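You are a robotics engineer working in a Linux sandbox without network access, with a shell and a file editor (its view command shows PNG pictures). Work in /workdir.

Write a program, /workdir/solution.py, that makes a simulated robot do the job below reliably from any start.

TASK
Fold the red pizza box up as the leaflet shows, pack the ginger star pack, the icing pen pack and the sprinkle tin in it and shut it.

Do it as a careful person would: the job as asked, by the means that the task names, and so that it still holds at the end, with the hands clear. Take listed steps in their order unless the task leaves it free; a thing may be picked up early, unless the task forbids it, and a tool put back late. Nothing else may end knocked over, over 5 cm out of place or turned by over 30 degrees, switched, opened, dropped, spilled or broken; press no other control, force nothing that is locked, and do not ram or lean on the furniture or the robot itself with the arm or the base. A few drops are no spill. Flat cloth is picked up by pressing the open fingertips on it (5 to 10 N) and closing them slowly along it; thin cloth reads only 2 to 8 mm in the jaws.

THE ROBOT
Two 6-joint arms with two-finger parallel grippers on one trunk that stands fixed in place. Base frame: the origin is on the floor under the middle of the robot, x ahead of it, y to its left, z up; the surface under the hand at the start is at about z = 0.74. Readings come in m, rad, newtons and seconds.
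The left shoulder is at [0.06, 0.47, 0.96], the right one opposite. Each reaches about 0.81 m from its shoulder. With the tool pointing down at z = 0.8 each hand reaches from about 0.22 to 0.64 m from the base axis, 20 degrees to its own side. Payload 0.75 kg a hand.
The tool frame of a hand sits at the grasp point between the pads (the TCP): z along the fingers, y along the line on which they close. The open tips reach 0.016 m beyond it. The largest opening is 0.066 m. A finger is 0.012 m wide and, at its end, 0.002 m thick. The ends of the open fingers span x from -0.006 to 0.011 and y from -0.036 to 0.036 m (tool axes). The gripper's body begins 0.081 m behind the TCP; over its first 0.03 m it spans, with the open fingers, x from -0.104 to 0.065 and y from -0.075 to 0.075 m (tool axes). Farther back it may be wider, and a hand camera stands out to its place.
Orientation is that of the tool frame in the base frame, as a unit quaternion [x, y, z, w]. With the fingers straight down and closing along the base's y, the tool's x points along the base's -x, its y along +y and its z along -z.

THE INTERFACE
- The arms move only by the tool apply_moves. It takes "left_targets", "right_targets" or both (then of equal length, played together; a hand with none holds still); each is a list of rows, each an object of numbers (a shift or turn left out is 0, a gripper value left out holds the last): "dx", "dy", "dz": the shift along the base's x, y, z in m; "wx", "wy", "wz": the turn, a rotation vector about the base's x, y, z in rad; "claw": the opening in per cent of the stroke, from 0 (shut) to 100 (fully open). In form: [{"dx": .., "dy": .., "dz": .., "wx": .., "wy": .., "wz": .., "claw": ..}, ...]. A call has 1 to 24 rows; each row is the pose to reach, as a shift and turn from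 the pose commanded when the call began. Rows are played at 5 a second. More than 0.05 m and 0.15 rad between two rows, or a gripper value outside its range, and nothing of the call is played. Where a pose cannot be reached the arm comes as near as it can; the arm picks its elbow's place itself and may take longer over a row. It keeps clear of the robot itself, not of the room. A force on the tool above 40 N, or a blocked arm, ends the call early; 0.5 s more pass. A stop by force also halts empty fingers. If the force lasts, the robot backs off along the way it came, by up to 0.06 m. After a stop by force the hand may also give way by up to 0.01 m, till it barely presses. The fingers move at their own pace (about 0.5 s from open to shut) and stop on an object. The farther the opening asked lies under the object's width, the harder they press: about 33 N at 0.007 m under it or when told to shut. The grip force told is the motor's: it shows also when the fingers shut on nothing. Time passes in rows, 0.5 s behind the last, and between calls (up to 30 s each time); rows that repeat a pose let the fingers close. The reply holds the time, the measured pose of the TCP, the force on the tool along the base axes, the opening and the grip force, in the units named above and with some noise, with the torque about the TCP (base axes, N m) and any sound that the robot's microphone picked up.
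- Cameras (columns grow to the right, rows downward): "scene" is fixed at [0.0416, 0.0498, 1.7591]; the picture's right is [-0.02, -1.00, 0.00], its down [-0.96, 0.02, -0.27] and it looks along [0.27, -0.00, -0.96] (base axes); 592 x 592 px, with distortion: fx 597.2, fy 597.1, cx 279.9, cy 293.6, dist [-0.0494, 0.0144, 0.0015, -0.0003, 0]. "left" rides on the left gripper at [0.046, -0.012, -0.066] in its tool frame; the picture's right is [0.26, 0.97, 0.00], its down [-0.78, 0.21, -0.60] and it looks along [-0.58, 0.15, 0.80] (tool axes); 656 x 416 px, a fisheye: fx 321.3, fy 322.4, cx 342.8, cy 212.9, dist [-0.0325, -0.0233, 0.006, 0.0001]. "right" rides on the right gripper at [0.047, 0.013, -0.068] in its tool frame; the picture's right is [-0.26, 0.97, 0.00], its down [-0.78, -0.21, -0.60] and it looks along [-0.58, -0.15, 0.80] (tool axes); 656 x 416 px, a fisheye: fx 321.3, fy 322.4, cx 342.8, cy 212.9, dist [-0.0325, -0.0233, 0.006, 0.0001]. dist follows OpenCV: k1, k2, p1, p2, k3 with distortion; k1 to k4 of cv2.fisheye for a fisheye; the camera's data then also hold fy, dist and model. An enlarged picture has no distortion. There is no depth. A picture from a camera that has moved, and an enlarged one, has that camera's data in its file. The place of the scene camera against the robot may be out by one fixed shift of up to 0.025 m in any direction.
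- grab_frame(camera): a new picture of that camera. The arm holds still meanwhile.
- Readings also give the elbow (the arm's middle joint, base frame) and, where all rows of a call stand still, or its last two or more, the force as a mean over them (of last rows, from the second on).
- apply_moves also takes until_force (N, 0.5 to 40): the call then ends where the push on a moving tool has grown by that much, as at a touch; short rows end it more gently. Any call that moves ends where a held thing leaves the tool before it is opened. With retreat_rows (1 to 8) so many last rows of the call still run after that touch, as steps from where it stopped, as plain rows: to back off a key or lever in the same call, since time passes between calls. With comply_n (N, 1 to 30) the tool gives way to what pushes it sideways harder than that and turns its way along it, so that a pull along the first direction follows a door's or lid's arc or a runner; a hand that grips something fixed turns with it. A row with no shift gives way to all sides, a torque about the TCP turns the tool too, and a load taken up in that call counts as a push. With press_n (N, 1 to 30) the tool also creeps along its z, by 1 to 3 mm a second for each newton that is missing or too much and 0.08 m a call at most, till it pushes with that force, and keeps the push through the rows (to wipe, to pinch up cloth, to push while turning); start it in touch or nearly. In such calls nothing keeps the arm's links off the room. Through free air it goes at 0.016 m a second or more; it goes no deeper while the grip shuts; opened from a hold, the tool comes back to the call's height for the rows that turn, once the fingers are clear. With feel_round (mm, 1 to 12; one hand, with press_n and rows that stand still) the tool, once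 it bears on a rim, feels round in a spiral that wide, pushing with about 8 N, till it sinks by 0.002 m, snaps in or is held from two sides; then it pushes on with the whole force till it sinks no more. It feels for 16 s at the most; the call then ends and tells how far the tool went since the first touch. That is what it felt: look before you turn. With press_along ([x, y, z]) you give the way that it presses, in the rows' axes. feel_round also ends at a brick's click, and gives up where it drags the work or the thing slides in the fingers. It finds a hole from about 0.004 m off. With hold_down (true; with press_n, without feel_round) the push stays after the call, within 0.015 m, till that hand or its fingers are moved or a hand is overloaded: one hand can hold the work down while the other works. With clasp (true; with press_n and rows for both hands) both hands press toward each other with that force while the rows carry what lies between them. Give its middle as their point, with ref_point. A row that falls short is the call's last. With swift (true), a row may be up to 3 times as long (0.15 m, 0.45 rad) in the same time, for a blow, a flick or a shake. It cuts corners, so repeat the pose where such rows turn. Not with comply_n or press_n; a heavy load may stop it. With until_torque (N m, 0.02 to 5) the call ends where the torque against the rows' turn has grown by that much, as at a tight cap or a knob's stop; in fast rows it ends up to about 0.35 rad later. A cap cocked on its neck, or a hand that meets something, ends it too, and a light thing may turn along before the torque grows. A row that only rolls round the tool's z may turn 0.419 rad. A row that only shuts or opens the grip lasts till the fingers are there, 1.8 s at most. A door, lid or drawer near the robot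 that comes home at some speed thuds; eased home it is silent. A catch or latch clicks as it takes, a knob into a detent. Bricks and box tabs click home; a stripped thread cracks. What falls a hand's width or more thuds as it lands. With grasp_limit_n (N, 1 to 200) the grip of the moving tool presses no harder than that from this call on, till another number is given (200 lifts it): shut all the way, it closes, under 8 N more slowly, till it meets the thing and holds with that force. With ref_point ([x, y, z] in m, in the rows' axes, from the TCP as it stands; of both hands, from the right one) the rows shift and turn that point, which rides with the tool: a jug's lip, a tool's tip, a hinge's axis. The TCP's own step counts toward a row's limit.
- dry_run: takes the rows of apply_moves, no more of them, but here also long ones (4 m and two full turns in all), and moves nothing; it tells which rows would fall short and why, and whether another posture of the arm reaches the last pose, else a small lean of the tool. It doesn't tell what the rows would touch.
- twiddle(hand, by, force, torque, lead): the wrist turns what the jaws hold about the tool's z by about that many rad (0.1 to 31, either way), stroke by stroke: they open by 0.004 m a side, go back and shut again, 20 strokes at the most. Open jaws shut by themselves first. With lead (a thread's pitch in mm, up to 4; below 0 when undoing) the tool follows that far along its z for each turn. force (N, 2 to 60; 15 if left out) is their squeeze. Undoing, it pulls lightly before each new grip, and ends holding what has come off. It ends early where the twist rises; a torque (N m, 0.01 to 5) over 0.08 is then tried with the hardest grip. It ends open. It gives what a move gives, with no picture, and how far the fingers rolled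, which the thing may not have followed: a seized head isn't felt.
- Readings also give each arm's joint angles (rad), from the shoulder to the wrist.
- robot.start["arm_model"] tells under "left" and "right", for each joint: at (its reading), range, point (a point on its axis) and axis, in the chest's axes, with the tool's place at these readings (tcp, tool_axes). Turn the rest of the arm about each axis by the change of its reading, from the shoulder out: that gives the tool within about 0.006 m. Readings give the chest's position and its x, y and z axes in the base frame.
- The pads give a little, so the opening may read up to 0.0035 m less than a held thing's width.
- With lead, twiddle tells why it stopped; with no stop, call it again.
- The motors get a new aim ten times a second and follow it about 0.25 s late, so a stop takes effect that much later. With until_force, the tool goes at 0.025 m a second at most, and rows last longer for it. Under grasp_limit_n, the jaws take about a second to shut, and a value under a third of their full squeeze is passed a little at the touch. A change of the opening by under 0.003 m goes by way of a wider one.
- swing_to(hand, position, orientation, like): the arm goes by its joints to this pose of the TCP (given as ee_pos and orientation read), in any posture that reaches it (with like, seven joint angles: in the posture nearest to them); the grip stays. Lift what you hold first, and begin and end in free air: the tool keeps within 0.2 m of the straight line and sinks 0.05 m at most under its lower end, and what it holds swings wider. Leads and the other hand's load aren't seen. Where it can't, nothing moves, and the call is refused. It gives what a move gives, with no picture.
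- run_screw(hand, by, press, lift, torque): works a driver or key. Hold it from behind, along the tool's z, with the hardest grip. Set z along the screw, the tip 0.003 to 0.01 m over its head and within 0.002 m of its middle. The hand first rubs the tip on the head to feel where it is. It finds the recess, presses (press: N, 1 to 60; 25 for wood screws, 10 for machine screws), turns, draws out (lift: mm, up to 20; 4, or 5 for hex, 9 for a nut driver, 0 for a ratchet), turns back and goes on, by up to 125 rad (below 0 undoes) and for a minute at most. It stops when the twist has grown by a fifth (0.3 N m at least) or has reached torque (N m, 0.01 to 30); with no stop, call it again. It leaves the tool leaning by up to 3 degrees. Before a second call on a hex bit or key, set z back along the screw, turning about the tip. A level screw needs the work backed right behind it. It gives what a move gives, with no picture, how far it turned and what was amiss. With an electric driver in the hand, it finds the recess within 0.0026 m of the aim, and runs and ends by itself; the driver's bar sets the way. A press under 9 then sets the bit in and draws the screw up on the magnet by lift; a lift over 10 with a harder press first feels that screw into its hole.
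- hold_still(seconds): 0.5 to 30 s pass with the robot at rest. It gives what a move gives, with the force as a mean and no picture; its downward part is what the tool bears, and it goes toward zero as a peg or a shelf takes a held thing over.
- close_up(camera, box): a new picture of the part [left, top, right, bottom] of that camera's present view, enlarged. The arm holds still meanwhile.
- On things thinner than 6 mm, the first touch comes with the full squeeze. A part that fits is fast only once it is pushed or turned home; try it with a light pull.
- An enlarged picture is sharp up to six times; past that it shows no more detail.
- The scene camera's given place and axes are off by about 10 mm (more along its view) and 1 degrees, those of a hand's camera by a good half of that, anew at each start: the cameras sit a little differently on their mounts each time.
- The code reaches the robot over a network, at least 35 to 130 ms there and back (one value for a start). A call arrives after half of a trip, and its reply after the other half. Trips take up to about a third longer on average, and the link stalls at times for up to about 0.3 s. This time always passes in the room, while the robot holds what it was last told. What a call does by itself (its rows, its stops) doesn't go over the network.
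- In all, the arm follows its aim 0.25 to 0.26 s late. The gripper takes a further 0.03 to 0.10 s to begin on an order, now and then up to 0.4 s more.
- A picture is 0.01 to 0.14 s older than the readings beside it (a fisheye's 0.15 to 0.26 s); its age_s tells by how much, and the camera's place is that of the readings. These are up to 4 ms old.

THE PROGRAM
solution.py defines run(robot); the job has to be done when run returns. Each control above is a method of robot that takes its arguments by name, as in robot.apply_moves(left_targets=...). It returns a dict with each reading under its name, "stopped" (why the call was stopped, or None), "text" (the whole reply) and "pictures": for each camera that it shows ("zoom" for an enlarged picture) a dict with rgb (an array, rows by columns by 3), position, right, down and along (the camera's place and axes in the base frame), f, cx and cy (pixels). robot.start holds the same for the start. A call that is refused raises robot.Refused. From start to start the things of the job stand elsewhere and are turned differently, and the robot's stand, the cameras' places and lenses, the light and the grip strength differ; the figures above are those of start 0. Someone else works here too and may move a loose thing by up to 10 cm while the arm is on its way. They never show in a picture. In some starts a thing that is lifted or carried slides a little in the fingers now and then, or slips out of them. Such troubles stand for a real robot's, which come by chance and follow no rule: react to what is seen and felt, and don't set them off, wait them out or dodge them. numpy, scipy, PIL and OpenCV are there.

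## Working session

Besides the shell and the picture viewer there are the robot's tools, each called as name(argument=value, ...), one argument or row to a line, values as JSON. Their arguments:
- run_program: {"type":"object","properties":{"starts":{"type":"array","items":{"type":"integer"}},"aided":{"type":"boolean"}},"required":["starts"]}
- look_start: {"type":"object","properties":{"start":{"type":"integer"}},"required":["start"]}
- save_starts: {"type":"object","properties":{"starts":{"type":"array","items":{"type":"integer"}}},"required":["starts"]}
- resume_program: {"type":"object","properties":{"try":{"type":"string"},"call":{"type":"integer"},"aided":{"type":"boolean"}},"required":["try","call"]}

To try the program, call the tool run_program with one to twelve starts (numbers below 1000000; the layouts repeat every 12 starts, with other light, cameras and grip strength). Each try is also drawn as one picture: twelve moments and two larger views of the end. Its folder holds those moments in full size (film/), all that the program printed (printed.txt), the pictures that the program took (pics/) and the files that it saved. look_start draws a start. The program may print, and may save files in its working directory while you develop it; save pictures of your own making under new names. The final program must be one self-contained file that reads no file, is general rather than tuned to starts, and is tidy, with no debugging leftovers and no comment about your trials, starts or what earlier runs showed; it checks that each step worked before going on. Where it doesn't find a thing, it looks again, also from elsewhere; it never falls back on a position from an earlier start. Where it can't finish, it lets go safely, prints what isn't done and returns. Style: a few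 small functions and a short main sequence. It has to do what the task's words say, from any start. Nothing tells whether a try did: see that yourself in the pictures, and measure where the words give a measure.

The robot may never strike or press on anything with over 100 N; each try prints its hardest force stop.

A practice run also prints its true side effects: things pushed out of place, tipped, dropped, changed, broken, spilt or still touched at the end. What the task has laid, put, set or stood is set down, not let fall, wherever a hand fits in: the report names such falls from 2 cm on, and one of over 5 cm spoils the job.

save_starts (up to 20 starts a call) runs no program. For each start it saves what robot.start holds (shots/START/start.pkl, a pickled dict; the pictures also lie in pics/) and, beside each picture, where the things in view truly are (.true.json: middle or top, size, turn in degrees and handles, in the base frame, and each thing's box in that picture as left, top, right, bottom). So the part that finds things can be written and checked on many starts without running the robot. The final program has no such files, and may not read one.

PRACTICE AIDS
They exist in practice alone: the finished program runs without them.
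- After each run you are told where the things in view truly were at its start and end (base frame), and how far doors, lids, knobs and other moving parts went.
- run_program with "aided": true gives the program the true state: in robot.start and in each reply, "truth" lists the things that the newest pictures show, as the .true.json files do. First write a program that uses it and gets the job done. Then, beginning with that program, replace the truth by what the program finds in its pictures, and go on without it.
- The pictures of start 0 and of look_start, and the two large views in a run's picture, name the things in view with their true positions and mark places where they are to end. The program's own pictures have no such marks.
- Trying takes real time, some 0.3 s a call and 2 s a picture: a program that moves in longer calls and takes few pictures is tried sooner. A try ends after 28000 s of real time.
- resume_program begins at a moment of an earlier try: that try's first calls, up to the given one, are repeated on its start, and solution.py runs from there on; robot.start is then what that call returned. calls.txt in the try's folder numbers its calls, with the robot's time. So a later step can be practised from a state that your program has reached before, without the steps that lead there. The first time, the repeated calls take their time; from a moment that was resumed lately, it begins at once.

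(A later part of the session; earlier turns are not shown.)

View /workdir/tmp/m.png

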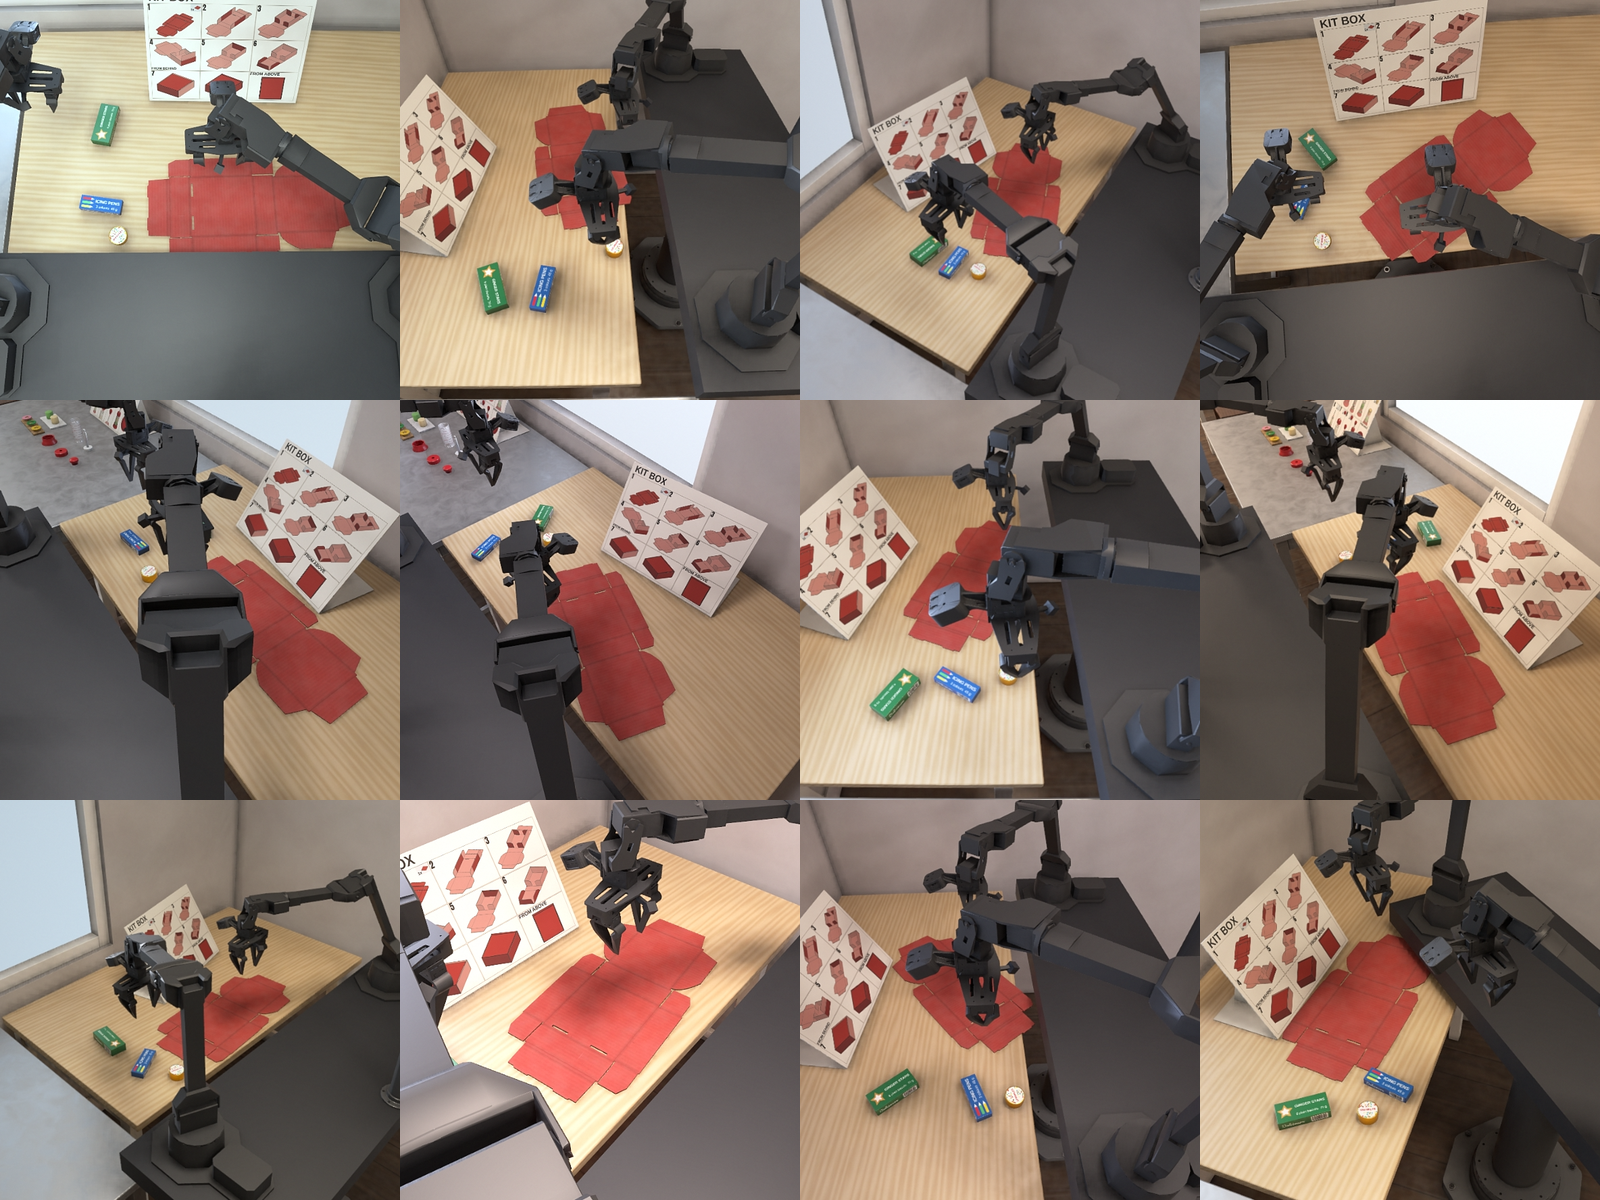

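run_program(
  starts=[48,52,54,55,29,33,26,23,27,34],
  aided=true,
)

```text
start 48: the program ran to its end; ended at 1143 s after 531 calls; force stops 2, the hardest at 46 N; side effects: none; picture: runs/050_start48/film.png
truly, at the start (base frame, m): red pizza box middle [0.315, -0.044, 0.741], turned -179.0 degrees; ginger star pack middle [0.548, 0.277, 0.753], turned -11.0 degrees; red pizza box inside top [0.315, -0.046, 0.743], turned -179.0 degrees; icing pen pack middle [0.316, 0.277, 0.75], turned -98.0 degrees; sprinkle tin middle [0.231, 0.228, 0.753], turned -39.0 degrees; red pizza box inner wall middle [0.311, 0.129, 0.741], turned to -0.0 degrees (shut 90.0, open 0.0); red pizza box wall top middle [0.311, 0.099, 0.741], turned to -0.0 degrees (shut 90.0, open 0.0); red pizza box right side middle [0.206, -0.046, 0.741], turned to -0.0 degrees (shut 90.0, open 0.0); red pizza box front wall middle [0.312, 0.069, 0.741], turned to -0.0 degrees (shut 90.0, open 0.0); red pizza box right front ear middle [0.204, 0.066, 0.741], turned to -0.0 degrees (shut 90.0, open 0.0); red pizza box left front ear middle [0.42, 0.071, 0.741], turned to -0.0 degrees (shut 90.0, open 0.0); red pizza box left side middle [0.423, -0.041, 0.741], turned to -0.0 degrees (shut 90.0, open 0.0); red pizza box back wall middle [0.317, -0.157, 0.741], turned to -0.0 degrees (shut 90.0, open 0.0); red pizza box right back ear middle [0.209, -0.159, 0.741], turned to 0.0 degrees (shut 90.0, open 0.0); red pizza box left back ear middle [0.425, -0.154, 0.741], turned to 0.0 degrees (shut 90.0, open 0.0); red pizza box lid middle [0.32, -0.265, 0.741], turned to 0.0 degrees (shut 90.0, open 0.0)
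truly, at the end (base frame, m): red pizza box middle [0.383, -0.034, 0.742], turned 175.0 degrees; ginger star pack middle [0.548, 0.277, 0.753], turned -11.0 degrees; red pizza box inside top [0.383, -0.035, 0.743], turned 175.0 degrees; icing pen pack middle [0.316, 0.277, 0.75], turned -98.0 degrees; sprinkle tin middle [0.231, 0.228, 0.753], turned -39.0 degrees; red pizza box lid flap middle [0.356, -0.357, 0.742], turned to 0.1 degrees (shut 90.0, open 0.0); red pizza box right lid wing middle [0.267, -0.25, 0.742], turned to 0.2 degrees (shut 90.0, open 0.0); red pizza box lid middle [0.365, -0.254, 0.741], turned to 0.0 degrees (shut 90.0, open 0.0); red pizza box left lid wing middle [0.462, -0.266, 0.742], turned to 0.1 degrees (shut 90.0, open 0.0); red pizza box right back ear middle [0.278, -0.136, 0.765], turned to -17.9 degrees (shut 90.0, open 0.0); red pizza box back wall middle [0.374, -0.147, 0.742], turned to -0.0 degrees (shut 90.0, open 0.0); red pizza box inner wall middle [0.398, 0.138, 0.742], turned to 0.2 degrees (shut 90.0, open 0.0); red pizza box left back ear middle [0.428, -0.122, 0.768], turned to 88.4 degrees (shut 90.0, open 0.0); red pizza box right front ear middle [0.296, 0.085, 0.765], turned to -17.8 degrees (shut 90.0, open 0.0); red pizza box wall top middle [0.395, 0.109, 0.742], turned to 0.4 degrees (shut 90.0, open 0.0); red pizza box front wall middle [0.393, 0.079, 0.742], turned to 0.4 degrees (shut 90.0, open 0.0)
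truly, parts that move: red pizza box inner wall turns from 90 (shut) to 0 (open) degrees: -0 at the start, -0.1 to 0.2 on the way, 0.2 at the end; red pizza box wall top turns from 90 (shut) to 0 (open) degrees: -0 at the start, -0.2 to 0.5 on the way, 0.4 at the end; red pizza box right side turns from 90 (shut) to 0 (open) degrees: -0 at the start, -0 to 152.9 on the way, 75.6 at the end; red pizza box front wall turns from 90 (shut) to 0 (open) degrees: -0 at the start, -0.1 to 0.6 on the way, 0.4 at the end; red pizza box right front ear turns from 90 (shut) to 0 (open) degrees: -0 at the start, -46.3 to 0.3 on the way, -17.8 at the end; red pizza box left front ear turns from 90 (shut) to 0 (open) degrees: -0 at the start, -60 to 0.4 on the way, -29.4 at the end; red pizza box left side turns from 90 (shut) to 0 (open) degrees: -0 at the start, -0 to 157.1 on the way, 89.6 at the end; red pizza box back wall turns from 90 (shut) to 0 (open) degrees: -0 at the start, -0.6 to 0.4 on the way, -0 at the end
Stopped, because the ear stays at 20 degrees. Not done: the ears, the front wall, the lid's wings and flap, packing, shutting the lid.

start 52: the program ran to its end; ended at 2388 s after 1072 calls; force stops 0; side effects: none; picture: runs/050_start52/film.png
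truly, at the start (base frame, m): red pizza box middle [0.502, -0.028, 0.741], turned -179.0 degrees; ginger star pack middle [0.563, 0.31, 0.753], turned -33.0 degrees; red pizza box inside top [0.502, -0.03, 0.743], turned -179.0 degrees; icing pen pack middle [0.384, 0.37, 0.75], turned 95.0 degrees; sprinkle tin middle [0.35, 0.214, 0.753], turned -160.0 degrees; red pizza box inner wall middle [0.5, 0.145, 0.741], turned to -0.0 degrees (shut 90.0, open 0.0); red pizza box right front ear middle [0.393, 0.083, 0.741], turned to -0.0 degrees (shut 90.0, open 0.0); red pizza box wall top middle [0.5, 0.115, 0.741], turned to -0.0 degrees (shut 90.0, open 0.0); red pizza box front wall middle [0.501, 0.085, 0.741], turned to -0.0 degrees (shut 90.0, open 0.0); red pizza box right side middle [0.394, -0.029, 0.741], turned to -0.0 degrees (shut 90.0, open 0.0); red pizza box right back ear middle [0.395, -0.142, 0.741], turned to 0.0 degrees (shut 90.0, open 0.0); red pizza box left front ear middle [0.609, 0.086, 0.741], turned to -0.0 degrees (shut 90.0, open 0.0); red pizza box back wall middle [0.503, -0.141, 0.741], turned to -0.0 degrees (shut 90.0, open 0.0); red pizza box right lid wing middle [0.406, -0.254, 0.741], turned to 0.0 degrees (shut 90.0, open 0.0); red pizza box lid middle [0.504, -0.249, 0.741], turned to 0.0 degrees (shut 90.0, open 0.0)
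truly, at the end (base frame, m): red pizza box middle [0.42, 0.079, 0.741], turned 178.0 degrees; ginger star pack middle [0.42, 0.119, 0.756], turned -3.0 degrees; red pizza box inside top [0.419, 0.077, 0.743], turned 178.0 degrees; icing pen pack middle [0.422, 0.072, 0.753], turned -3.0 degrees; sprinkle tin middle [0.416, 0.02, 0.756], turned 109.0 degrees; red pizza box wall top middle [0.423, 0.162, 0.795], turned to 89.9 degrees (shut 90.0, open 0.0); red pizza box lid flap middle [0.412, -0.095, 0.937], turned to 85.3 degrees (shut 90.0, open 0.0); red pizza box front wall middle [0.423, 0.166, 0.768], turned to 89.5 degrees (shut 90.0, open 0.0); red pizza box lid middle [0.413, -0.08, 0.852], turned to 21.3 degrees (shut 90.0, open 0.0); red pizza box right lid wing middle [0.331, -0.06, 0.864], turned to 75.3 degrees (shut 90.0, open 0.0); red pizza box right side middle [0.338, 0.083, 0.768], turned to 89.3 degrees (shut 90.0, open 0.0); red pizza box left lid wing middle [0.495, -0.067, 0.864], turned to 75.9 degrees (shut 90.0, open 0.0); red pizza box left side middle [0.501, 0.075, 0.768], turned to 89.3 degrees (shut 90.0, open 0.0)
truly, parts that move: red pizza box inner wall turns from 90 (shut) to 0 (open) degrees: -0 at the start, -0.2 to 106.4 on the way, 89.3 at the end; red pizza box right front ear turns from 90 (shut) to 0 (open) degrees: -0 at the start, -52 to 166.2 on the way, 89.6 at the end; red pizza box wall top turns from 90 (shut) to 0 (open) degrees: -0 at the start, -0.2 to 97.1 on the way, 89.9 at the end; red pizza box front wall turns from 90 (shut) to 0 (open) degrees: -0 at the start, -0.1 to 90.6 on the way, 89.5 at the end; red pizza box right side turns from 90 (shut) to 0 (open) degrees: -0 at the start, -0 to 154.4 on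 the way, 89.3 at the end; red pizza box right back ear turns from 90 (shut) to 0 (open) degrees: 0 at the start, -52.3 to 163.3 on the way, 89.6 at the end; red pizza box left front ear turns from 90 (shut) to 0 (open) degrees: -0 at the start, -46 to 168.7 on the way, 89.6 at the end; red pizza box back wall turns from 90 (shut) to 0 (open) degrees: -0 at the start, -0.8 to 90.4 on the way, 43.8 at the end
Stopped, because the box is not to be seen where and as it should be. Not done: shutting the lid.

start 54: the program ran to its end; ended at 1284 s after 577 calls; force stops 1, the hardest at 40 N; side effects: none; picture: runs/050_start54/film.png
truly, at the start (base frame, m): red pizza box middle [0.462, -0.006, 0.741], turned 158.0 degrees; ginger star pack middle [0.604, 0.327, 0.753], turned 57.0 degrees; red pizza box inside top [0.461, -0.007, 0.743], turned 158.0 degrees; icing pen pack middle [0.462, 0.302, 0.75], turned 149.0 degrees; sprinkle tin middle [0.34, 0.28, 0.753], turned 26.0 degrees; red pizza box right back ear middle [0.32, -0.071, 0.741], turned to 0.0 degrees (shut 90.0, open 0.0); red pizza box right side middle [0.361, 0.034, 0.741], turned to -0.0 degrees (shut 90.0, open 0.0); red pizza box right front ear middle [0.402, 0.139, 0.741], turned to -0.0 degrees (shut 90.0, open 0.0); red pizza box back wall middle [0.42, -0.111, 0.741], turned to -0.0 degrees (shut 90.0, open 0.0); red pizza box right lid wing middle [0.288, -0.179, 0.741], turned to 0.0 degrees (shut 90.0, open 0.0); red pizza box inner wall middle [0.525, 0.155, 0.741], turned to -0.0 degrees (shut 90.0, open 0.0); red pizza box wall top middle [0.514, 0.128, 0.741], turned to -0.0 degrees (shut 90.0, open 0.0); red pizza box lid middle [0.38, -0.211, 0.741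], turned to 0.0 degrees (shut 90.0, open 0.0); red pizza box front wall middle [0.503, 0.1, 0.741], turned to -0.0 degrees (shut 90.0, open 0.0); red pizza box left back ear middle [0.521, -0.15, 0.741], turned to 0.0 degrees (shut 90.0, open 0.0); red pizza box left side middle [0.562, -0.045, 0.741], turned to -0.0 degrees (shut 90.0, open 0.0)
truly, at the end (base frame, m): red pizza box middle [0.388, -0.031, 0.741], turned 170.0 degrees; ginger star pack middle [0.604, 0.327, 0.753], turned 57.0 degrees; red pizza box inside top [0.388, -0.033, 0.743], turned 170.0 degrees; icing pen pack middle [0.462, 0.302, 0.75], turned 149.0 degrees; sprinkle tin middle [0.34, 0.28, 0.753], turned 26.0 degrees; red pizza box lid flap middle [0.331, -0.351, 0.742], turned to 0.0 degrees (shut 90.0, open 0.0); red pizza box lid middle [0.349, -0.249, 0.741], turned to -0.0 degrees (shut 90.0, open 0.0); red pizza box right lid wing middle [0.253, -0.235, 0.742], turned to 0.2 degrees (shut 90.0, open 0.0); red pizza box left lid wing middle [0.445, -0.269, 0.742], turned to 0.1 degrees (shut 90.0, open 0.0); red pizza box back wall middle [0.368, -0.143, 0.741], turned to -0.0 degrees (shut 90.0, open 0.0); red pizza box right back ear middle [0.265, -0.117, 0.763], turned to -40.0 degrees (shut 90.0, open 0.0); red pizza box left back ear middle [0.425, -0.123, 0.769], turned to 88.1 degrees (shut 90.0, open 0.0); red pizza box inner wall middle [0.418, 0.139, 0.742], turned to -0.1 degrees (shut 90.0, open 0.0); red pizza box right front ear middle [0.311, 0.095, 0.765], turned to -21.5 degrees (shut 90.0, open 0.0); red pizza box wall top middle [0.413, 0.11, 0.742], turned to 0.4 degrees (shut 90.0, open 0.0); red pizza box front wall middle [0.407, 0.081, 0.742], turned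 to 0.4 degrees (shut 90.0, open 0.0)
truly, parts that move: red pizza box right back ear turns from 90 (shut) to 0 (open) degrees: 0 at the start, -75.6 to 0.3 on the way, -40 at the end; red pizza box right side turns from 90 (shut) to 0 (open) degrees: -0 at the start, -0 to 153.9 on the way, 77.8 at the end; red pizza box right front ear turns from 90 (shut) to 0 (open) degrees: -0 at the start, -50.1 to 0.3 on the way, -21.5 at the end; red pizza box back wall turns from 90 (shut) to 0 (open) degrees: -0 at the start, -0.2 to 0.3 on the way, -0 at the end; red pizza box right lid wing turns from 90 (shut) to 0 (open) degrees: 0 at the start, 0 to 0.2 on the way, 0.2 at the end; red pizza box inner wall turns from 90 (shut) to 0 (open) degrees: -0 at the start, -0.2 to -0 on the way, -0.1 at the end; red pizza box wall top turns from 90 (shut) to 0 (open) degrees: -0 at the start, -0.2 to 0.5 on the way, 0.4 at the end; red pizza box lid turns from 90 (shut) to 0 (open) degrees: 0 at the start, -0.3 to 0 on the way, -0 at the end
Stopped, because the ear stays at -39 degrees. Not done: the ears, the front wall, the lid's wings and flap, packing, shutting the lid.

start 55: the program ran to its end; ended at 1562 s after 702 calls; force stops 1, the hardest at 40 N; side effects: none; picture: runs/050_start55/film.png
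truly, at the start (base frame, m): red pizza box middle [0.446, -0.072, 0.741], turned 169.0 degrees; ginger star pack middle [0.693, 0.25, 0.753], turned 75.0 degrees; red pizza box inside top [0.446, -0.073, 0.743], turned 169.0 degrees; icing pen pack middle [0.541, 0.273, 0.75], turned -53.0 degrees; sprinkle tin middle [0.38, 0.269, 0.753], turned -17.0 degrees; red pizza box right side middle [0.34, -0.051, 0.741], turned to -0.0 degrees (shut 90.0, open 0.0); red pizza box right back ear middle [0.319, -0.162, 0.741], turned to 0.0 degrees (shut 90.0, open 0.0); red pizza box right front ear middle [0.361, 0.059, 0.741], turned to -0.0 degrees (shut 90.0, open 0.0); red pizza box back wall middle [0.424, -0.183, 0.741], turned to -0.0 degrees (shut 90.0, open 0.0); red pizza box front wall middle [0.467, 0.039, 0.741], turned to -0.0 degrees (shut 90.0, open 0.0); red pizza box wall top middle [0.473, 0.069, 0.741], turned to -0.0 degrees (shut 90.0, open 0.0); red pizza box inner wall middle [0.479, 0.098, 0.741], turned to -0.0 degrees (shut 90.0, open 0.0); red pizza box left side middle [0.552, -0.092, 0.741], turned to -0.0 degrees (shut 90.0, open 0.0); red pizza box right lid wing middle [0.307, -0.274, 0.741], turned to 0.0 degrees (shut 90.0, open 0.0); red pizza box left back ear middle [0.531, -0.203, 0.741], turned to 0.0 degrees (shut 90.0, open 0.0); red pizza box lid middle [0.404, -0.289, 0.741], turned to 0.0 degrees (shut 90.0, open 0.0)
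truly, at the end (base frame, m): red pizza box middle [0.39, -0.039, 0.742], turned 174.0 degrees; ginger star pack middle [0.693, 0.25, 0.753], turned 75.0 degrees; red pizza box inside top [0.39, -0.041, 0.743], turned 174.0 degrees; icing pen pack middle [0.541, 0.273, 0.75], turned -53.0 degrees; red pizza box lid flap middle [0.359, -0.362, 0.742], turned to 0.1 degrees (shut 90.0, open 0.0); red pizza box right lid wing middle [0.271, -0.253, 0.742], turned to 0.1 degrees (shut 90.0, open 0.0); red pizza box lid middle [0.369, -0.259, 0.741], turned to 0.0 degrees (shut 90.0, open 0.0); red pizza box left lid wing middle [0.465, -0.272, 0.742], turned to 0.2 degrees (shut 90.0, open 0.0); red pizza box right back ear middle [0.282, -0.14, 0.765], turned to -20.1 degrees (shut 90.0, open 0.0); red pizza box back wall middle [0.379, -0.152, 0.742], turned to -0.0 degrees (shut 90.0, open 0.0); red pizza box inner wall middle [0.407, 0.133, 0.742], turned to 0.0 degrees (shut 90.0, open 0.0); red pizza box left back ear middle [0.434, -0.126, 0.768], turned to 91.8 degrees (shut 90.0, open 0.0); red pizza box right front ear middle [0.304, 0.081, 0.765], turned to -18.9 degrees (shut 90.0, open 0.0); red pizza box wall top middle [0.404, 0.104, 0.742], turned to -0.1 degrees (shut 90.0, open 0.0); red pizza box front wall middle [0.401, 0.074, 0.742], turned to 0.4 degrees (shut 90.0, open 0.0); red pizza box right side middle [0.303, -0.03, 0.767], turned to 76.3 degrees (shut 90.0, open 0.0)
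truly, parts that move: red pizza box right side turns from 90 (shut) to 0 (open) degrees: -0 at the start, -0 to 154 on the way, 76.3 at the end; red pizza box right back ear turns from 90 (shut) to 0 (open) degrees: 0 at the start, -50.7 to 0.4 on the way, -20.1 at the end; red pizza box right front ear turns from 90 (shut) to 0 (open) degrees: -0 at the start, -50.3 to 0.4 on the way, -18.9 at the end; red pizza box back wall turns from 90 (shut) to 0 (open) degrees: -0 at the start, -0.1 to 0.4 on the way, -0 at the end; red pizza box front wall turns from 90 (shut) to 0 (open) degrees: -0 at the start, -0.3 to 0.5 on the way, 0.4 at the end; red pizza box wall top turns from 90 (shut) to 0 (open) degrees: -0 at the start, -0.3 to -0 on the way, -0.1 at the end; red pizza box inner wall turns from 90 (shut) to 0 (open) degrees: -0 at the start, -0.2 to 0.4 on the way, 0 at the end; red pizza box left side turns from 90 (shut) to 0 (open) degrees: -0 at the start, -0 to 161.3 on the way, 90.2 at the end
Stopped, because the ear stays at 4 degrees. Not done: the ears, the front wall, the lid's wings and flap, packing, shutting the lid.

start 29: the program ran to its end; ended at 2938 s after 1341 calls; force stops 2, the hardest at 41 N; side effects: none; picture: runs/050_start29/film.png
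truly, at the start (base frame, m): red pizza box middle [0.438, -0.076, 0.741], turned 159.0 degrees; ginger star pack middle [0.558, 0.371, 0.753], turned 36.0 degrees; red pizza box inside top [0.437, -0.078, 0.743], turned 159.0 degrees; icing pen pack middle [0.328, 0.369, 0.75], turned 20.0 degrees; sprinkle tin middle [0.514, 0.26, 0.753], turned -82.0 degrees; red pizza box right side middle [0.337, -0.038, 0.741], turned to -0.0 degrees (shut 90.0, open 0.0); red pizza box right front ear middle [0.376, 0.067, 0.741], turned to -0.0 degrees (shut 90.0, open 0.0); red pizza box right back ear middle [0.297, -0.144, 0.741], turned to 0.0 degrees (shut 90.0, open 0.0); red pizza box front wall middle [0.478, 0.03, 0.741], turned to -0.0 degrees (shut 90.0, open 0.0); red pizza box back wall middle [0.398, -0.182, 0.741], turned to -0.0 degrees (shut 90.0, open 0.0); red pizza box wall top middle [0.488, 0.058, 0.741], turned to -0.0 degrees (shut 90.0, open 0.0); red pizza box inner wall middle [0.498, 0.085, 0.741], turned to -0.0 degrees (shut 90.0, open 0.0); red pizza box right lid wing middle [0.268, -0.252, 0.741], turned to 0.0 degrees (shut 90.0, open 0.0); red pizza box left side middle [0.539, -0.114, 0.741], turned to -0.0 degrees (shut 90.0, open 0.0); red pizza box lid middle [0.36, -0.283, 0.741], turned to 0.0 degrees (shut 90.0, open 0.0); red pizza box left front ear middle [0.578, -0.009, 0.741], turned to -0.0 degrees (shut 90.0, open 0.0)
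truly, at the end (base frame, m): red pizza box middle [0.409, 0.082, 0.741], turned 178.0 degrees; ginger star pack middle [0.412, 0.121, 0.756], turned -2.0 degrees; red pizza box inside top [0.409, 0.08, 0.743], turned 178.0 degrees; icing pen pack middle [0.407, 0.076, 0.753], turned -2.0 degrees; sprinkle tin middle [0.405, 0.029, 0.756], turned -40.0 degrees; red pizza box wall top middle [0.412, 0.166, 0.795], turned to 90.3 degrees (shut 90.0, open 0.0); red pizza box lid flap middle [0.404, -0.093, 0.938], turned to 82.8 degrees (shut 90.0, open 0.0); red pizza box front wall middle [0.412, 0.169, 0.768], turned to 89.5 degrees (shut 90.0, open 0.0); red pizza box right lid wing middle [0.323, -0.058, 0.864], turned to 74.8 degrees (shut 90.0, open 0.0); red pizza box lid middle [0.404, -0.077, 0.853], turned to 20.0 degrees (shut 90.0, open 0.0); red pizza box right side middle [0.327, 0.085, 0.768], turned to 89.3 degrees (shut 90.0, open 0.0); red pizza box left lid wing middle [0.483, -0.062, 0.864], turned to 88.2 degrees (shut 90.0, open 0.0); red pizza box left side middle [0.491, 0.08, 0.768], turned to 89.9 degrees (shut 90.0, open 0.0)
truly, parts that move: red pizza box right side turns from 90 (shut) to 0 (open) degrees: -0 at the start, -0 to 151.3 on the way, 89.3 at the end; red pizza box right front ear turns from 90 (shut) to 0 (open) degrees: -0 at the start, -40.4 to 169.3 on the way, 89.6 at the end; red pizza box right back ear turns from 90 (shut) to 0 (open) degrees: 0 at the start, -40.8 to 168.1 on the way, 92.3 at the end; red pizza box front wall turns from 90 (shut) to 0 (open) degrees: -0 at the start, -0.1 to 90.6 on the way, 89.5 at the end; red pizza box back wall turns from 90 (shut) to 0 (open) degrees: -0 at the start, -1.6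 to 90.7 on the way, 44.7 at the end; red pizza box wall top turns from 90 (shut) to 0 (open) degrees: -0 at the start, -0.2 to 97.8 on the way, 90.3 at the end; red pizza box inner wall turns from 90 (shut) to 0 (open) degrees: -0 at the start, -0.2 to 111.1 on the way, 89 at the end; red pizza box right lid wing turns from 90 (shut) to 0 (open) degrees: 0 at the start, 0 to 145.7 on the way, 74.8 at the end
Stopped, because the box is not to be seen where and as it should be. Not done: shutting the lid.

start 33: the program ran to its end; ended at 1206 s after 569 calls; force stops 4, the hardest at 48 N; side effects: none; picture: runs/050_start33/film.png
truly, at the start (base frame, m): red pizza box middle [0.419, 0.004, 0.741], turned -177.0 degrees; ginger star pack middle [0.592, 0.305, 0.753], turned -8.0 degrees; red pizza box inside top [0.419, 0.002, 0.743], turned -177.0 degrees; icing pen pack middle [0.437, 0.298, 0.75], turned -64.0 degrees; sprinkle tin middle [0.333, 0.263, 0.753], turned -107.0 degrees; red pizza box right side middle [0.311, -0.002, 0.741], turned to -0.0 degrees (shut 90.0, open 0.0); red pizza box right back ear middle [0.317, -0.115, 0.741], turned to 0.0 degrees (shut 90.0, open 0.0); red pizza box back wall middle [0.425, -0.109, 0.741], turned to -0.0 degrees (shut 90.0, open 0.0); red pizza box right front ear middle [0.305, 0.11, 0.741], turned to -0.0 degrees (shut 90.0, open 0.0); red pizza box front wall middle [0.412, 0.117, 0.741], turned to -0.0 degrees (shut 90.0, open 0.0); red pizza box left side middle [0.527, 0.01, 0.741], turned to -0.0 degrees (shut 90.0, open 0.0); red pizza box right lid wing middle [0.334, -0.226, 0.741], turned to 0.0 degrees (shut 90.0, open 0.0); red pizza box left back ear middle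 [0.533, -0.103, 0.741], turned to 0.0 degrees (shut 90.0, open 0.0); red pizza box wall top middle [0.411, 0.147, 0.741], turned to -0.0 degrees (shut 90.0, open 0.0); red pizza box lid middle [0.431, -0.217, 0.741], turned to 0.0 degrees (shut 90.0, open 0.0); red pizza box inner wall middle [0.409, 0.176, 0.741], turned to -0.0 degrees (shut 90.0, open 0.0)
truly, at the end (base frame, m): red pizza box middle [0.393, -0.037, 0.741], turned -175.0 degrees; ginger star pack middle [0.592, 0.305, 0.753], turned -8.0 degrees; red pizza box inside top [0.393, -0.039, 0.743], turned -175.0 degrees; icing pen pack middle [0.437, 0.298, 0.75], turned -64.0 degrees; sprinkle tin middle [0.333, 0.263, 0.753], turned -107.0 degrees; red pizza box right lid wing middle [0.317, -0.27, 0.742], turned to 0.3 degrees (shut 90.0, open 0.0); red pizza box lid flap middle [0.424, -0.36, 0.742], turned to 0.1 degrees (shut 90.0, open 0.0); red pizza box lid middle [0.414, -0.257, 0.742], turned to -0.3 degrees (shut 90.0, open 0.0); red pizza box right back ear middle [0.311, -0.155, 0.768], turned to -23.6 degrees (shut 90.0, open 0.0); red pizza box left lid wing middle [0.511, -0.252, 0.742], turned to 0.2 degrees (shut 90.0, open 0.0); red pizza box back wall middle [0.404, -0.15, 0.742], turned to 0.3 degrees (shut 90.0, open 0.0); red pizza box inner wall middle [0.377, 0.135, 0.742], turned to -0.0 degrees (shut 90.0, open 0.0); red pizza box wall top middle [0.38, 0.106, 0.742], turned to 0.4 degrees (shut 90.0, open 0.0); red pizza box left back ear middle [0.503, -0.134, 0.766], turned to -35.2 degrees (shut 90.0, open 0.0); red pizza box right front ear middle [0.29, 0.064, 0.768], turned to -23.4 degrees (shut 90.0, open 0.0); red pizza box right side middle [0.312, -0.045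, 0.768], turned to 89.9 degrees (shut 90.0, open 0.0)
truly, parts that move: red pizza box right side turns from 90 (shut) to 0 (open) degrees: -0 at the start, -0 to 153 on the way, 89.9 at the end; red pizza box right back ear turns from 90 (shut) to 0 (open) degrees: 0 at the start, -47.1 to 0.3 on the way, -23.6 at the end; red pizza box back wall turns from 90 (shut) to 0 (open) degrees: -0 at the start, -0.4 to 0.4 on the way, 0.3 at the end; red pizza box right front ear turns from 90 (shut) to 0 (open) degrees: -0 at the start, -46.8 to 0.4 on the way, -23.4 at the end; red pizza box front wall turns from 90 (shut) to 0 (open) degrees: -0 at the start, -0.1 to 0.7 on the way, 0.2 at the end; red pizza box left side turns from 90 (shut) to 0 (open) degrees: -0 at the start, -0 to 161.2 on the way, 84.9 at the end; red pizza box right lid wing turns from 90 (shut) to 0 (open) degrees: 0 at the start, 0 to 0.3 on the way, 0.3 at the end; red pizza box left back ear turns from 90 (shut) to 0 (open) degrees: 0 at the start, -73.9 to 0.8 on the way, -35.2 at the end
Stopped, because the ear stays at -34 degrees. Not done: the ears, the front wall, the lid's wings and flap, packing, shutting the lid.

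start 26: the program ran to its end; ended at 2684 s after 1261 calls; force stops 0; side effects: none; picture: runs/050_start26/film.png
truly, at the start (base frame, m): red pizza box middle [0.4, -0.038, 0.742], turned -159.0 degrees; ginger star pack middle [0.544, 0.254, 0.753], turned 81.0 degrees; red pizza box inside top [0.4, -0.04, 0.743], turned -159.0 degrees; icing pen pack middle [0.452, 0.254, 0.75], turned -88.0 degrees; sprinkle tin middle [0.369, 0.246, 0.753], turned 172.0 degrees; red pizza box right side middle [0.299, -0.077, 0.742], turned to 0.0 degrees (shut 90.0, open 0.0); red pizza box front wall middle [0.359, 0.067, 0.741], turned to 0.0 degrees (shut 90.0, open 0.0); red pizza box right front ear middle [0.259, 0.028, 0.741], turned to 0.0 degrees (shut 90.0, open 0.0); red pizza box wall top middle [0.349, 0.095, 0.741], turned to 0.0 degrees (shut 90.0, open 0.0); red pizza box back wall middle [0.44, -0.144, 0.742], turned to -0.0 degrees (shut 90.0, open 0.0); red pizza box right back ear middle [0.339, -0.182, 0.742], turned to 0.0 degrees (shut 90.0, open 0.0); red pizza box left side middle [0.501, 0.0, 0.742], turned to 0.0 degrees (shut 90.0, open 0.0); red pizza box inner wall middle [0.338, 0.123, 0.741], turned to 0.0 degrees (shut 90.0, open 0.0); red pizza box left front ear middle [0.46, 0.105, 0.741], turned to 0.0 degrees (shut 90.0, open 0.0); red pizza box left back ear middle [0.541, -0.105, 0.742], turned to 0.0 degrees (shut 90.0, open 0.0); red pizza box lid middle [0.479, -0.245, 0.742], turned to 0.0 degrees (shut 90.0, open 0.0)
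truly, at the end (base frame, m): red pizza box middle [0.394, 0.074, 0.741], turned -179.0 degrees; red pizza box inside top [0.394, 0.072, 0.743], turned -179.0 degrees; red pizza box wall top middle [0.392, 0.157, 0.795], turned to 90.5 degrees (shut 90.0, open 0.0); red pizza box front wall middle [0.392, 0.161, 0.768], turned to 89.4 degrees (shut 90.0, open 0.0); red pizza box lid flap middle [0.392, 0.15, 0.772], turned to 90.4 degrees (shut 90.0, open 0.0); red pizza box left front ear middle [0.501, 0.17, 0.768], turned to -67.3 degrees (shut 90.0, open 0.0); red pizza box right lid wing middle [0.316, 0.071, 0.774], turned to 88.2 degrees (shut 90.0, open 0.0); red pizza box right side middle [0.313, 0.072, 0.768], turned to 90.6 degrees (shut 90.0, open 0.0); red pizza box lid middle [0.394, 0.069, 0.794], turned to 89.8 degrees (shut 90.0, open 0.0); red pizza box left lid wing middle [0.472, 0.074, 0.774], turned to 87.9 degrees (shut 90.0, open 0.0); red pizza box left side middle [0.476, 0.075, 0.768], turned to 89.3 degrees (shut 90.0, open 0.0)
truly, parts that move: red pizza box right side turns from 90 (shut) to 0 (open) degrees: 0 at the start, 0 to 154.3 on the way, 90.6 at the end; red pizza box front wall turns from 90 (shut) to 0 (open) degrees: 0 at the start, -0.1 to 89.7 on the way, 89.4 at the end; red pizza box right front ear turns from 90 (shut) to 0 (open) degrees: 0 at the start, -51.6 to 164.5 on the way, 89.6 at the end; red pizza box wall top turns from 90 (shut) to 0 (open) degrees: 0 at the start, -0.2 to 94.5 on the way, 90.5 at the end; red pizza box back wall turns from 90 (shut) to 0 (open) degrees: -0 at the start, -0.9 to 90.7 on the way, 90.3 at the end; red pizza box right back ear turns from 90 (shut) to 0 (open) degrees: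 0 at the start, -51.9 to 167.6 on the way, 92.5 at the end; red pizza box left side turns from 90 (shut) to 0 (open) degrees: 0 at the start, 0 to 160.2 on the way, 89.3 at the end; red pizza box inner wall turns from 90 (shut) to 0 (open) degrees: 0 at the start, -0.1 to 100.4 on the way, 88.7 at the end
The box is folded, packed and shut.

start 23: the program ran to its end; ended at 2965 s after 1305 calls; force stops 6, the hardest at 43 N; side effects: none; picture: runs/050_start23/film.png
truly, at the start (base frame, m): red pizza box middle [0.365, -0.057, 0.741], turned -143.0 degrees; ginger star pack middle [0.558, 0.252, 0.753], turned -143.0 degrees; red pizza box inside top [0.366, -0.058, 0.743], turned -143.0 degrees; icing pen pack middle [0.358, 0.274, 0.75], turned -69.0 degrees; sprinkle tin middle [0.265, 0.28, 0.753], turned -70.0 degrees; red pizza box right front ear middle [0.211, -0.032, 0.741], turned to -0.0 degrees (shut 90.0, open 0.0); red pizza box front wall middle [0.296, 0.033, 0.741], turned to -0.0 degrees (shut 90.0, open 0.0); red pizza box right side middle [0.278, -0.122, 0.741], turned to -0.0 degrees (shut 90.0, open 0.0); red pizza box wall top middle [0.278, 0.057, 0.741], turned to -0.0 degrees (shut 90.0, open 0.0); red pizza box inner wall middle [0.261, 0.081, 0.741], turned to -0.0 degrees (shut 90.0, open 0.0); red pizza box left front ear middle [0.383, 0.098, 0.741], turned to -0.0 degrees (shut 90.0, open 0.0); red pizza box left side middle [0.451, 0.008, 0.741], turned to -0.0 degrees (shut 90.0, open 0.0); red pizza box right back ear middle [0.346, -0.212, 0.741], turned to 0.0 degrees (shut 90.0, open 0.0); red pizza box back wall middle [0.433, -0.147, 0.741], turned to -0.0 degrees (shut 90.0, open 0.0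); red pizza box left back ear middle [0.519, -0.082, 0.741], turned to 0.0 degrees (shut 90.0, open 0.0); red pizza box lid middle [0.498, -0.234, 0.741], turned to 0.0 degrees (shut 90.0, open 0.0)
truly, at the end (base frame, m): red pizza box middle [0.404, 0.068, 0.741], turned -177.0 degrees; ginger star pack middle [0.401, 0.107, 0.756], turned -177.0 degrees; red pizza box inside top [0.404, 0.066, 0.743], turned -177.0 degrees; icing pen pack middle [0.406, 0.062, 0.753], turned -177.0 degrees; sprinkle tin middle [0.406, 0.011, 0.756], turned 23.0 degrees; red pizza box lid flap middle [0.414, -0.117, 0.93], turned to 86.0 degrees (shut 90.0, open 0.0); red pizza box wall top middle [0.399, 0.151, 0.795], turned to 90.1 degrees (shut 90.0, open 0.0); red pizza box right lid wing middle [0.336, -0.086, 0.859], turned to 91.1 degrees (shut 90.0, open 0.0); red pizza box lid middle [0.413, -0.098, 0.847], turned to 24.4 degrees (shut 90.0, open 0.0); red pizza box front wall middle [0.399, 0.155, 0.768], turned to 89.5 degrees (shut 90.0, open 0.0); red pizza box inner wall middle [0.399, 0.147, 0.768], turned to 89.2 degrees (shut 90.0, open 0.0); red pizza box left lid wing middle [0.493, -0.077, 0.859], turned to 79.0 degrees (shut 90.0, open 0.0); red pizza box right side middle [0.323, 0.063, 0.768], turned to 90.5 degrees (shut 90.0, open 0.0); red pizza box left side middle [0.486, 0.073, 0.768], turned to 89.2 degrees (shut 90.0, open 0.0); red pizza box back wall middle [0.41, -0.04, 0.758], turned to 38.0 degrees (shut 90.0, open 0.0); red pizza box right back ear middle [0.357, -0.018, 0.768], turned to 89.4 degrees (shut 90.0, open 0.0)
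truly, parts that move: red pizza box right front ear turns from 90 (shut) to 0 (open) degrees: -0 at the start, -51.3 to 164 on the way, 89.6 at the end; red pizza box front wall turns from 90 (shut) to 0 (open) degrees: -0 at the start, -0.1 to 90.5 on the way, 89.5 at the end; red pizza box right side turns from 90 (shut) to 0 (open) degrees: -0 at the start, -0 to 154.2 on the way, 90.5 at the end; red pizza box wall top turns from 90 (shut) to 0 (open) degrees: -0 at the start, -0.3 to 97.3 on the way, 90.1 at the end; red pizza box inner wall turns from 90 (shut) to 0 (open) degrees: -0 at the start, -0.1 to 110.6 on the way, 89.2 at the end; red pizza box left front ear turns from 90 (shut) to 0 (open) degrees: -0 at the start, -48.7 to 168.4 on the way, 89.6 at the end; red pizza box left side turns from 90 (shut) to 0 (open) degrees: -0 at the start, -0 to 153.7 on the way, 89.2 at the end; red pizza box right back ear turns from 90 (shut) to 0 (open) degrees: 0 at the start, -51.6 to 163.6 on the way, 89.4 at the end
Stopped, because the lid does not stay shut. Not done: shutting the lid.

start 27: the program ran to its end; ended at 2517 s after 1101 calls; force stops 7, the hardest at 42 N; side effects: none; picture: runs/050_start27/film.png
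truly, at the start (base frame, m): red pizza box middle [0.384, -0.041, 0.741], turned -149.0 degrees; ginger star pack middle [0.553, 0.266, 0.753], turned -147.0 degrees; red pizza box inside top [0.385, -0.043, 0.743], turned -149.0 degrees; icing pen pack middle [0.414, 0.316, 0.75], turned -27.0 degrees; sprinkle tin middle [0.292, 0.272, 0.753], turned 170.0 degrees; red pizza box right front ear middle [0.234, 0.0, 0.741], turned to -0.0 degrees (shut 90.0, open 0.0); red pizza box right side middle [0.291, -0.097, 0.741], turned to -0.0 degrees (shut 90.0, open 0.0); red pizza box front wall middle [0.326, 0.056, 0.741], turned to -0.0 degrees (shut 90.0, open 0.0); red pizza box wall top middle [0.311, 0.082, 0.741], turned to -0.0 degrees (shut 90.0, open 0.0); red pizza box inner wall middle [0.296, 0.107, 0.741], turned to -0.0 degrees (shut 90.0, open 0.0); red pizza box right back ear middle [0.349, -0.193, 0.741], turned to 0.0 degrees (shut 90.0, open 0.0); red pizza box back wall middle [0.442, -0.139, 0.741], turned to -0.0 degrees (shut 90.0, open 0.0); red pizza box left front ear middle [0.419, 0.111, 0.741], turned to -0.0 degrees (shut 90.0, open 0.0); red pizza box left side middle [0.477, 0.014, 0.741], turned to -0.0 degrees (shut 90.0, open 0.0); red pizza box left back ear middle [0.535, -0.083, 0.741], turned to 0.0 degrees (shut 90.0, open 0.0); red pizza box right lid wing middle [0.415, -0.284, 0.741], turned to 0.0 degrees (shut 90.0, open 0.0)
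truly, at the end (base frame, m): red pizza box middle [0.405, 0.076, 0.741], turned -175.0 degrees; ginger star pack middle [0.399, 0.116, 0.756], turned -174.0 degrees; red pizza box inside top [0.405, 0.075, 0.743], turned -175.0 degrees; icing pen pack middle [0.403, 0.071, 0.753], turned 6.0 degrees; sprinkle tin middle [0.408, 0.019, 0.756], turned 41.0 degrees; red pizza box lid flap middle [0.421, -0.091, 0.941], turned to 78.3 degrees (shut 90.0, open 0.0); red pizza box wall top middle [0.397, 0.159, 0.794], turned to 92.8 degrees (shut 90.0, open 0.0); red pizza box front wall middle [0.397, 0.163, 0.768], turned to 89.5 degrees (shut 90.0, open 0.0); red pizza box inner wall middle [0.398, 0.156, 0.768], turned to 86.4 degrees (shut 90.0, open 0.0); red pizza box right lid wing middle [0.341, -0.069, 0.864], turned to 88.3 degrees (shut 90.0, open 0.0); red pizza box lid middle [0.42, -0.079, 0.853], turned to 25.1 degrees (shut 90.0, open 0.0); red pizza box right side middle [0.324, 0.069, 0.768], turned to 90.7 degrees (shut 90.0, open 0.0); red pizza box left lid wing middle [0.498, -0.054, 0.864], turned to 79.8 degrees (shut 90.0, open 0.0); red pizza box left side middle [0.486, 0.084, 0.768], turned to 89.5 degrees (shut 90.0, open 0.0)
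truly, parts that move: red pizza box right front ear turns from 90 (shut) to 0 (open) degrees: -0 at the start, -52.9 to 166.5 on the way, 89.6 at the end; red pizza box right side turns from 90 (shut) to 0 (open) degrees: -0 at the start, -0 to 154.7 on the way, 90.7 at the end; red pizza box front wall turns from 90 (shut) to 0 (open) degrees: -0 at the start, -0.1 to 90.6 on the way, 89.5 at the end; red pizza box wall top turns from 90 (shut) to 0 (open) degrees: -0 at the start, -0.2 to 98.4 on the way, 92.8 at the end; red pizza box inner wall turns from 90 (shut) to 0 (open) degrees: -0 at the start, -0.1 to 110.8 on the way, 86.4 at the end; red pizza box right back ear turns from 90 (shut) to 0 (open) degrees: 0 at the start, -53.2 to 164.6 on the way, 91.4 at the end; red pizza box back wall turns from 90 (shut) to 0 (open) degrees: -0 at the start, -0.7 to 80 on the way, 42.8 at the end; red pizza box left front ear turns from 90 (shut) to 0 (open) degrees: -0 at the start, -50.1 to 169.1 on the way, 89.6 at the end
Stopped, because the lid does not stay shut. Not done: shutting the lid.

start 34: the program ran to its end; ended at 1110 s after 521 calls; force stops 2, the hardest at 42 N; side effects: none; picture: runs/050_start34/film.png
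truly, at the start (base frame, m): red pizza box middle [0.398, -0.049, 0.741], turned -174.0 degrees; ginger star pack middle [0.539, 0.25, 0.753], turned 175.0 degrees; red pizza box inside top [0.398, -0.05, 0.743], turned -174.0 degrees; icing pen pack middle [0.408, 0.267, 0.75], turned -91.0 degrees; sprinkle tin middle [0.32, 0.227, 0.753], turned 15.0 degrees; red pizza box inner wall middle [0.381, 0.123, 0.741], turned to -0.0 degrees (shut 90.0, open 0.0); red pizza box right side middle [0.291, -0.06, 0.741], turned to -0.0 degrees (shut 90.0, open 0.0); red pizza box right front ear middle [0.279, 0.052, 0.741], turned to -0.0 degrees (shut 90.0, open 0.0); red pizza box wall top middle [0.384, 0.094, 0.741], turned to -0.0 degrees (shut 90.0, open 0.0); red pizza box front wall middle [0.387, 0.064, 0.741], turned to -0.0 degrees (shut 90.0, open 0.0); red pizza box right back ear middle [0.302, -0.172, 0.741], turned to 0.0 degrees (shut 90.0, open 0.0); red pizza box back wall middle [0.41, -0.161, 0.741], turned to -0.0 degrees (shut 90.0, open 0.0); red pizza box left front ear middle [0.494, 0.074, 0.741], turned to -0.0 degrees (shut 90.0, open 0.0); red pizza box left side middle [0.506, -0.038, 0.741], turned to -0.0 degrees (shut 90.0, open 0.0); red pizza box left back ear middle [0.517, -0.15, 0.741], turned to 0.0 degrees (shut 90.0, open 0.0); red pizza box right lid wing middle [0.324, -0.282, 0.741], turned to 0.0 degrees (shut 90.0, open 0.0)
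truly, at the end (base frame, m): red pizza box middle [0.389, -0.039, 0.742], turned 176.0 degrees; ginger star pack middle [0.539, 0.25, 0.753], turned 175.0 degrees; red pizza box inside top [0.389, -0.041, 0.743], turned 176.0 degrees; icing pen pack middle [0.408, 0.267, 0.75], turned -91.0 degrees; sprinkle tin middle [0.32, 0.227, 0.753], turned 15.0 degrees; red pizza box lid flap middle [0.369, -0.363, 0.742], turned to 0.0 degrees (shut 90.0, open 0.0); red pizza box right lid wing middle [0.278, -0.257, 0.742], turned to 0.2 degrees (shut 90.0, open 0.0); red pizza box lid middle [0.375, -0.26, 0.741], turned to 0.0 degrees (shut 90.0, open 0.0); red pizza box left lid wing middle [0.472, -0.269, 0.742], turned to 0.2 degrees (shut 90.0, open 0.0); red pizza box right back ear middle [0.286, -0.144, 0.765], turned to -16.7 degrees (shut 90.0, open 0.0); red pizza box back wall middle [0.382, -0.152, 0.742], turned to -0.0 degrees (shut 90.0, open 0.0); red pizza box left back ear middle [0.437, -0.126, 0.769], turned to 89.7 degrees (shut 90.0, open 0.0); red pizza box inner wall middle [0.4, 0.133, 0.742], turned to -0.0 degrees (shut 90.0, open 0.0); red pizza box right front ear middle [0.3, 0.078, 0.765], turned to -16.7 degrees (shut 90.0, open 0.0); red pizza box wall top middle [0.398, 0.104, 0.742], turned to 0.5 degrees (shut 90.0, open 0.0); red pizza box front wall middle [0.396, 0.074, 0.742], turned to 0.5 degrees (shut 90.0, open 0.0)
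truly, parts that move: red pizza box inner wall turns from 90 (shut) to 0 (open) degrees: -0 at the start, -0.1 to -0 on the way, -0 at the end; red pizza box right side turns from 90 (shut) to 0 (open) degrees: -0 at the start, -0 to 152.6 on the way, 74.7 at the end; red pizza box right front ear turns from 90 (shut) to 0 (open) degrees: -0 at the start, -45.4 to 0.4 on the way, -16.7 at the end; red pizza box wall top turns from 90 (shut) to 0 (open) degrees: -0 at the start, -0.2 to 0.5 on the way, 0.5 at the end; red pizza box front wall turns from 90 (shut) to 0 (open) degrees: -0 at the start, -0.1 to 0.7 on the way, 0.5 at the end; red pizza box right back ear turns from 90 (shut) to 0 (open) degrees: 0 at the start, -45.8 to 0.4 on the way, -16.7 at the end; red pizza box back wall turns from 90 (shut) to 0 (open) degrees: -0 at the start, -0.5 to 0.3 on the way, -0 at the end; red pizza box left front ear turns from 90 (shut) to 0 (open) degrees: -0 at the start, -50.5 to 0.4 on the way, -24.5 at the end
Stopped, because the ear stays at -18 degrees. Not done: the ears, the front wall, the lid's wings and flap, packing, shutting the lid.
```

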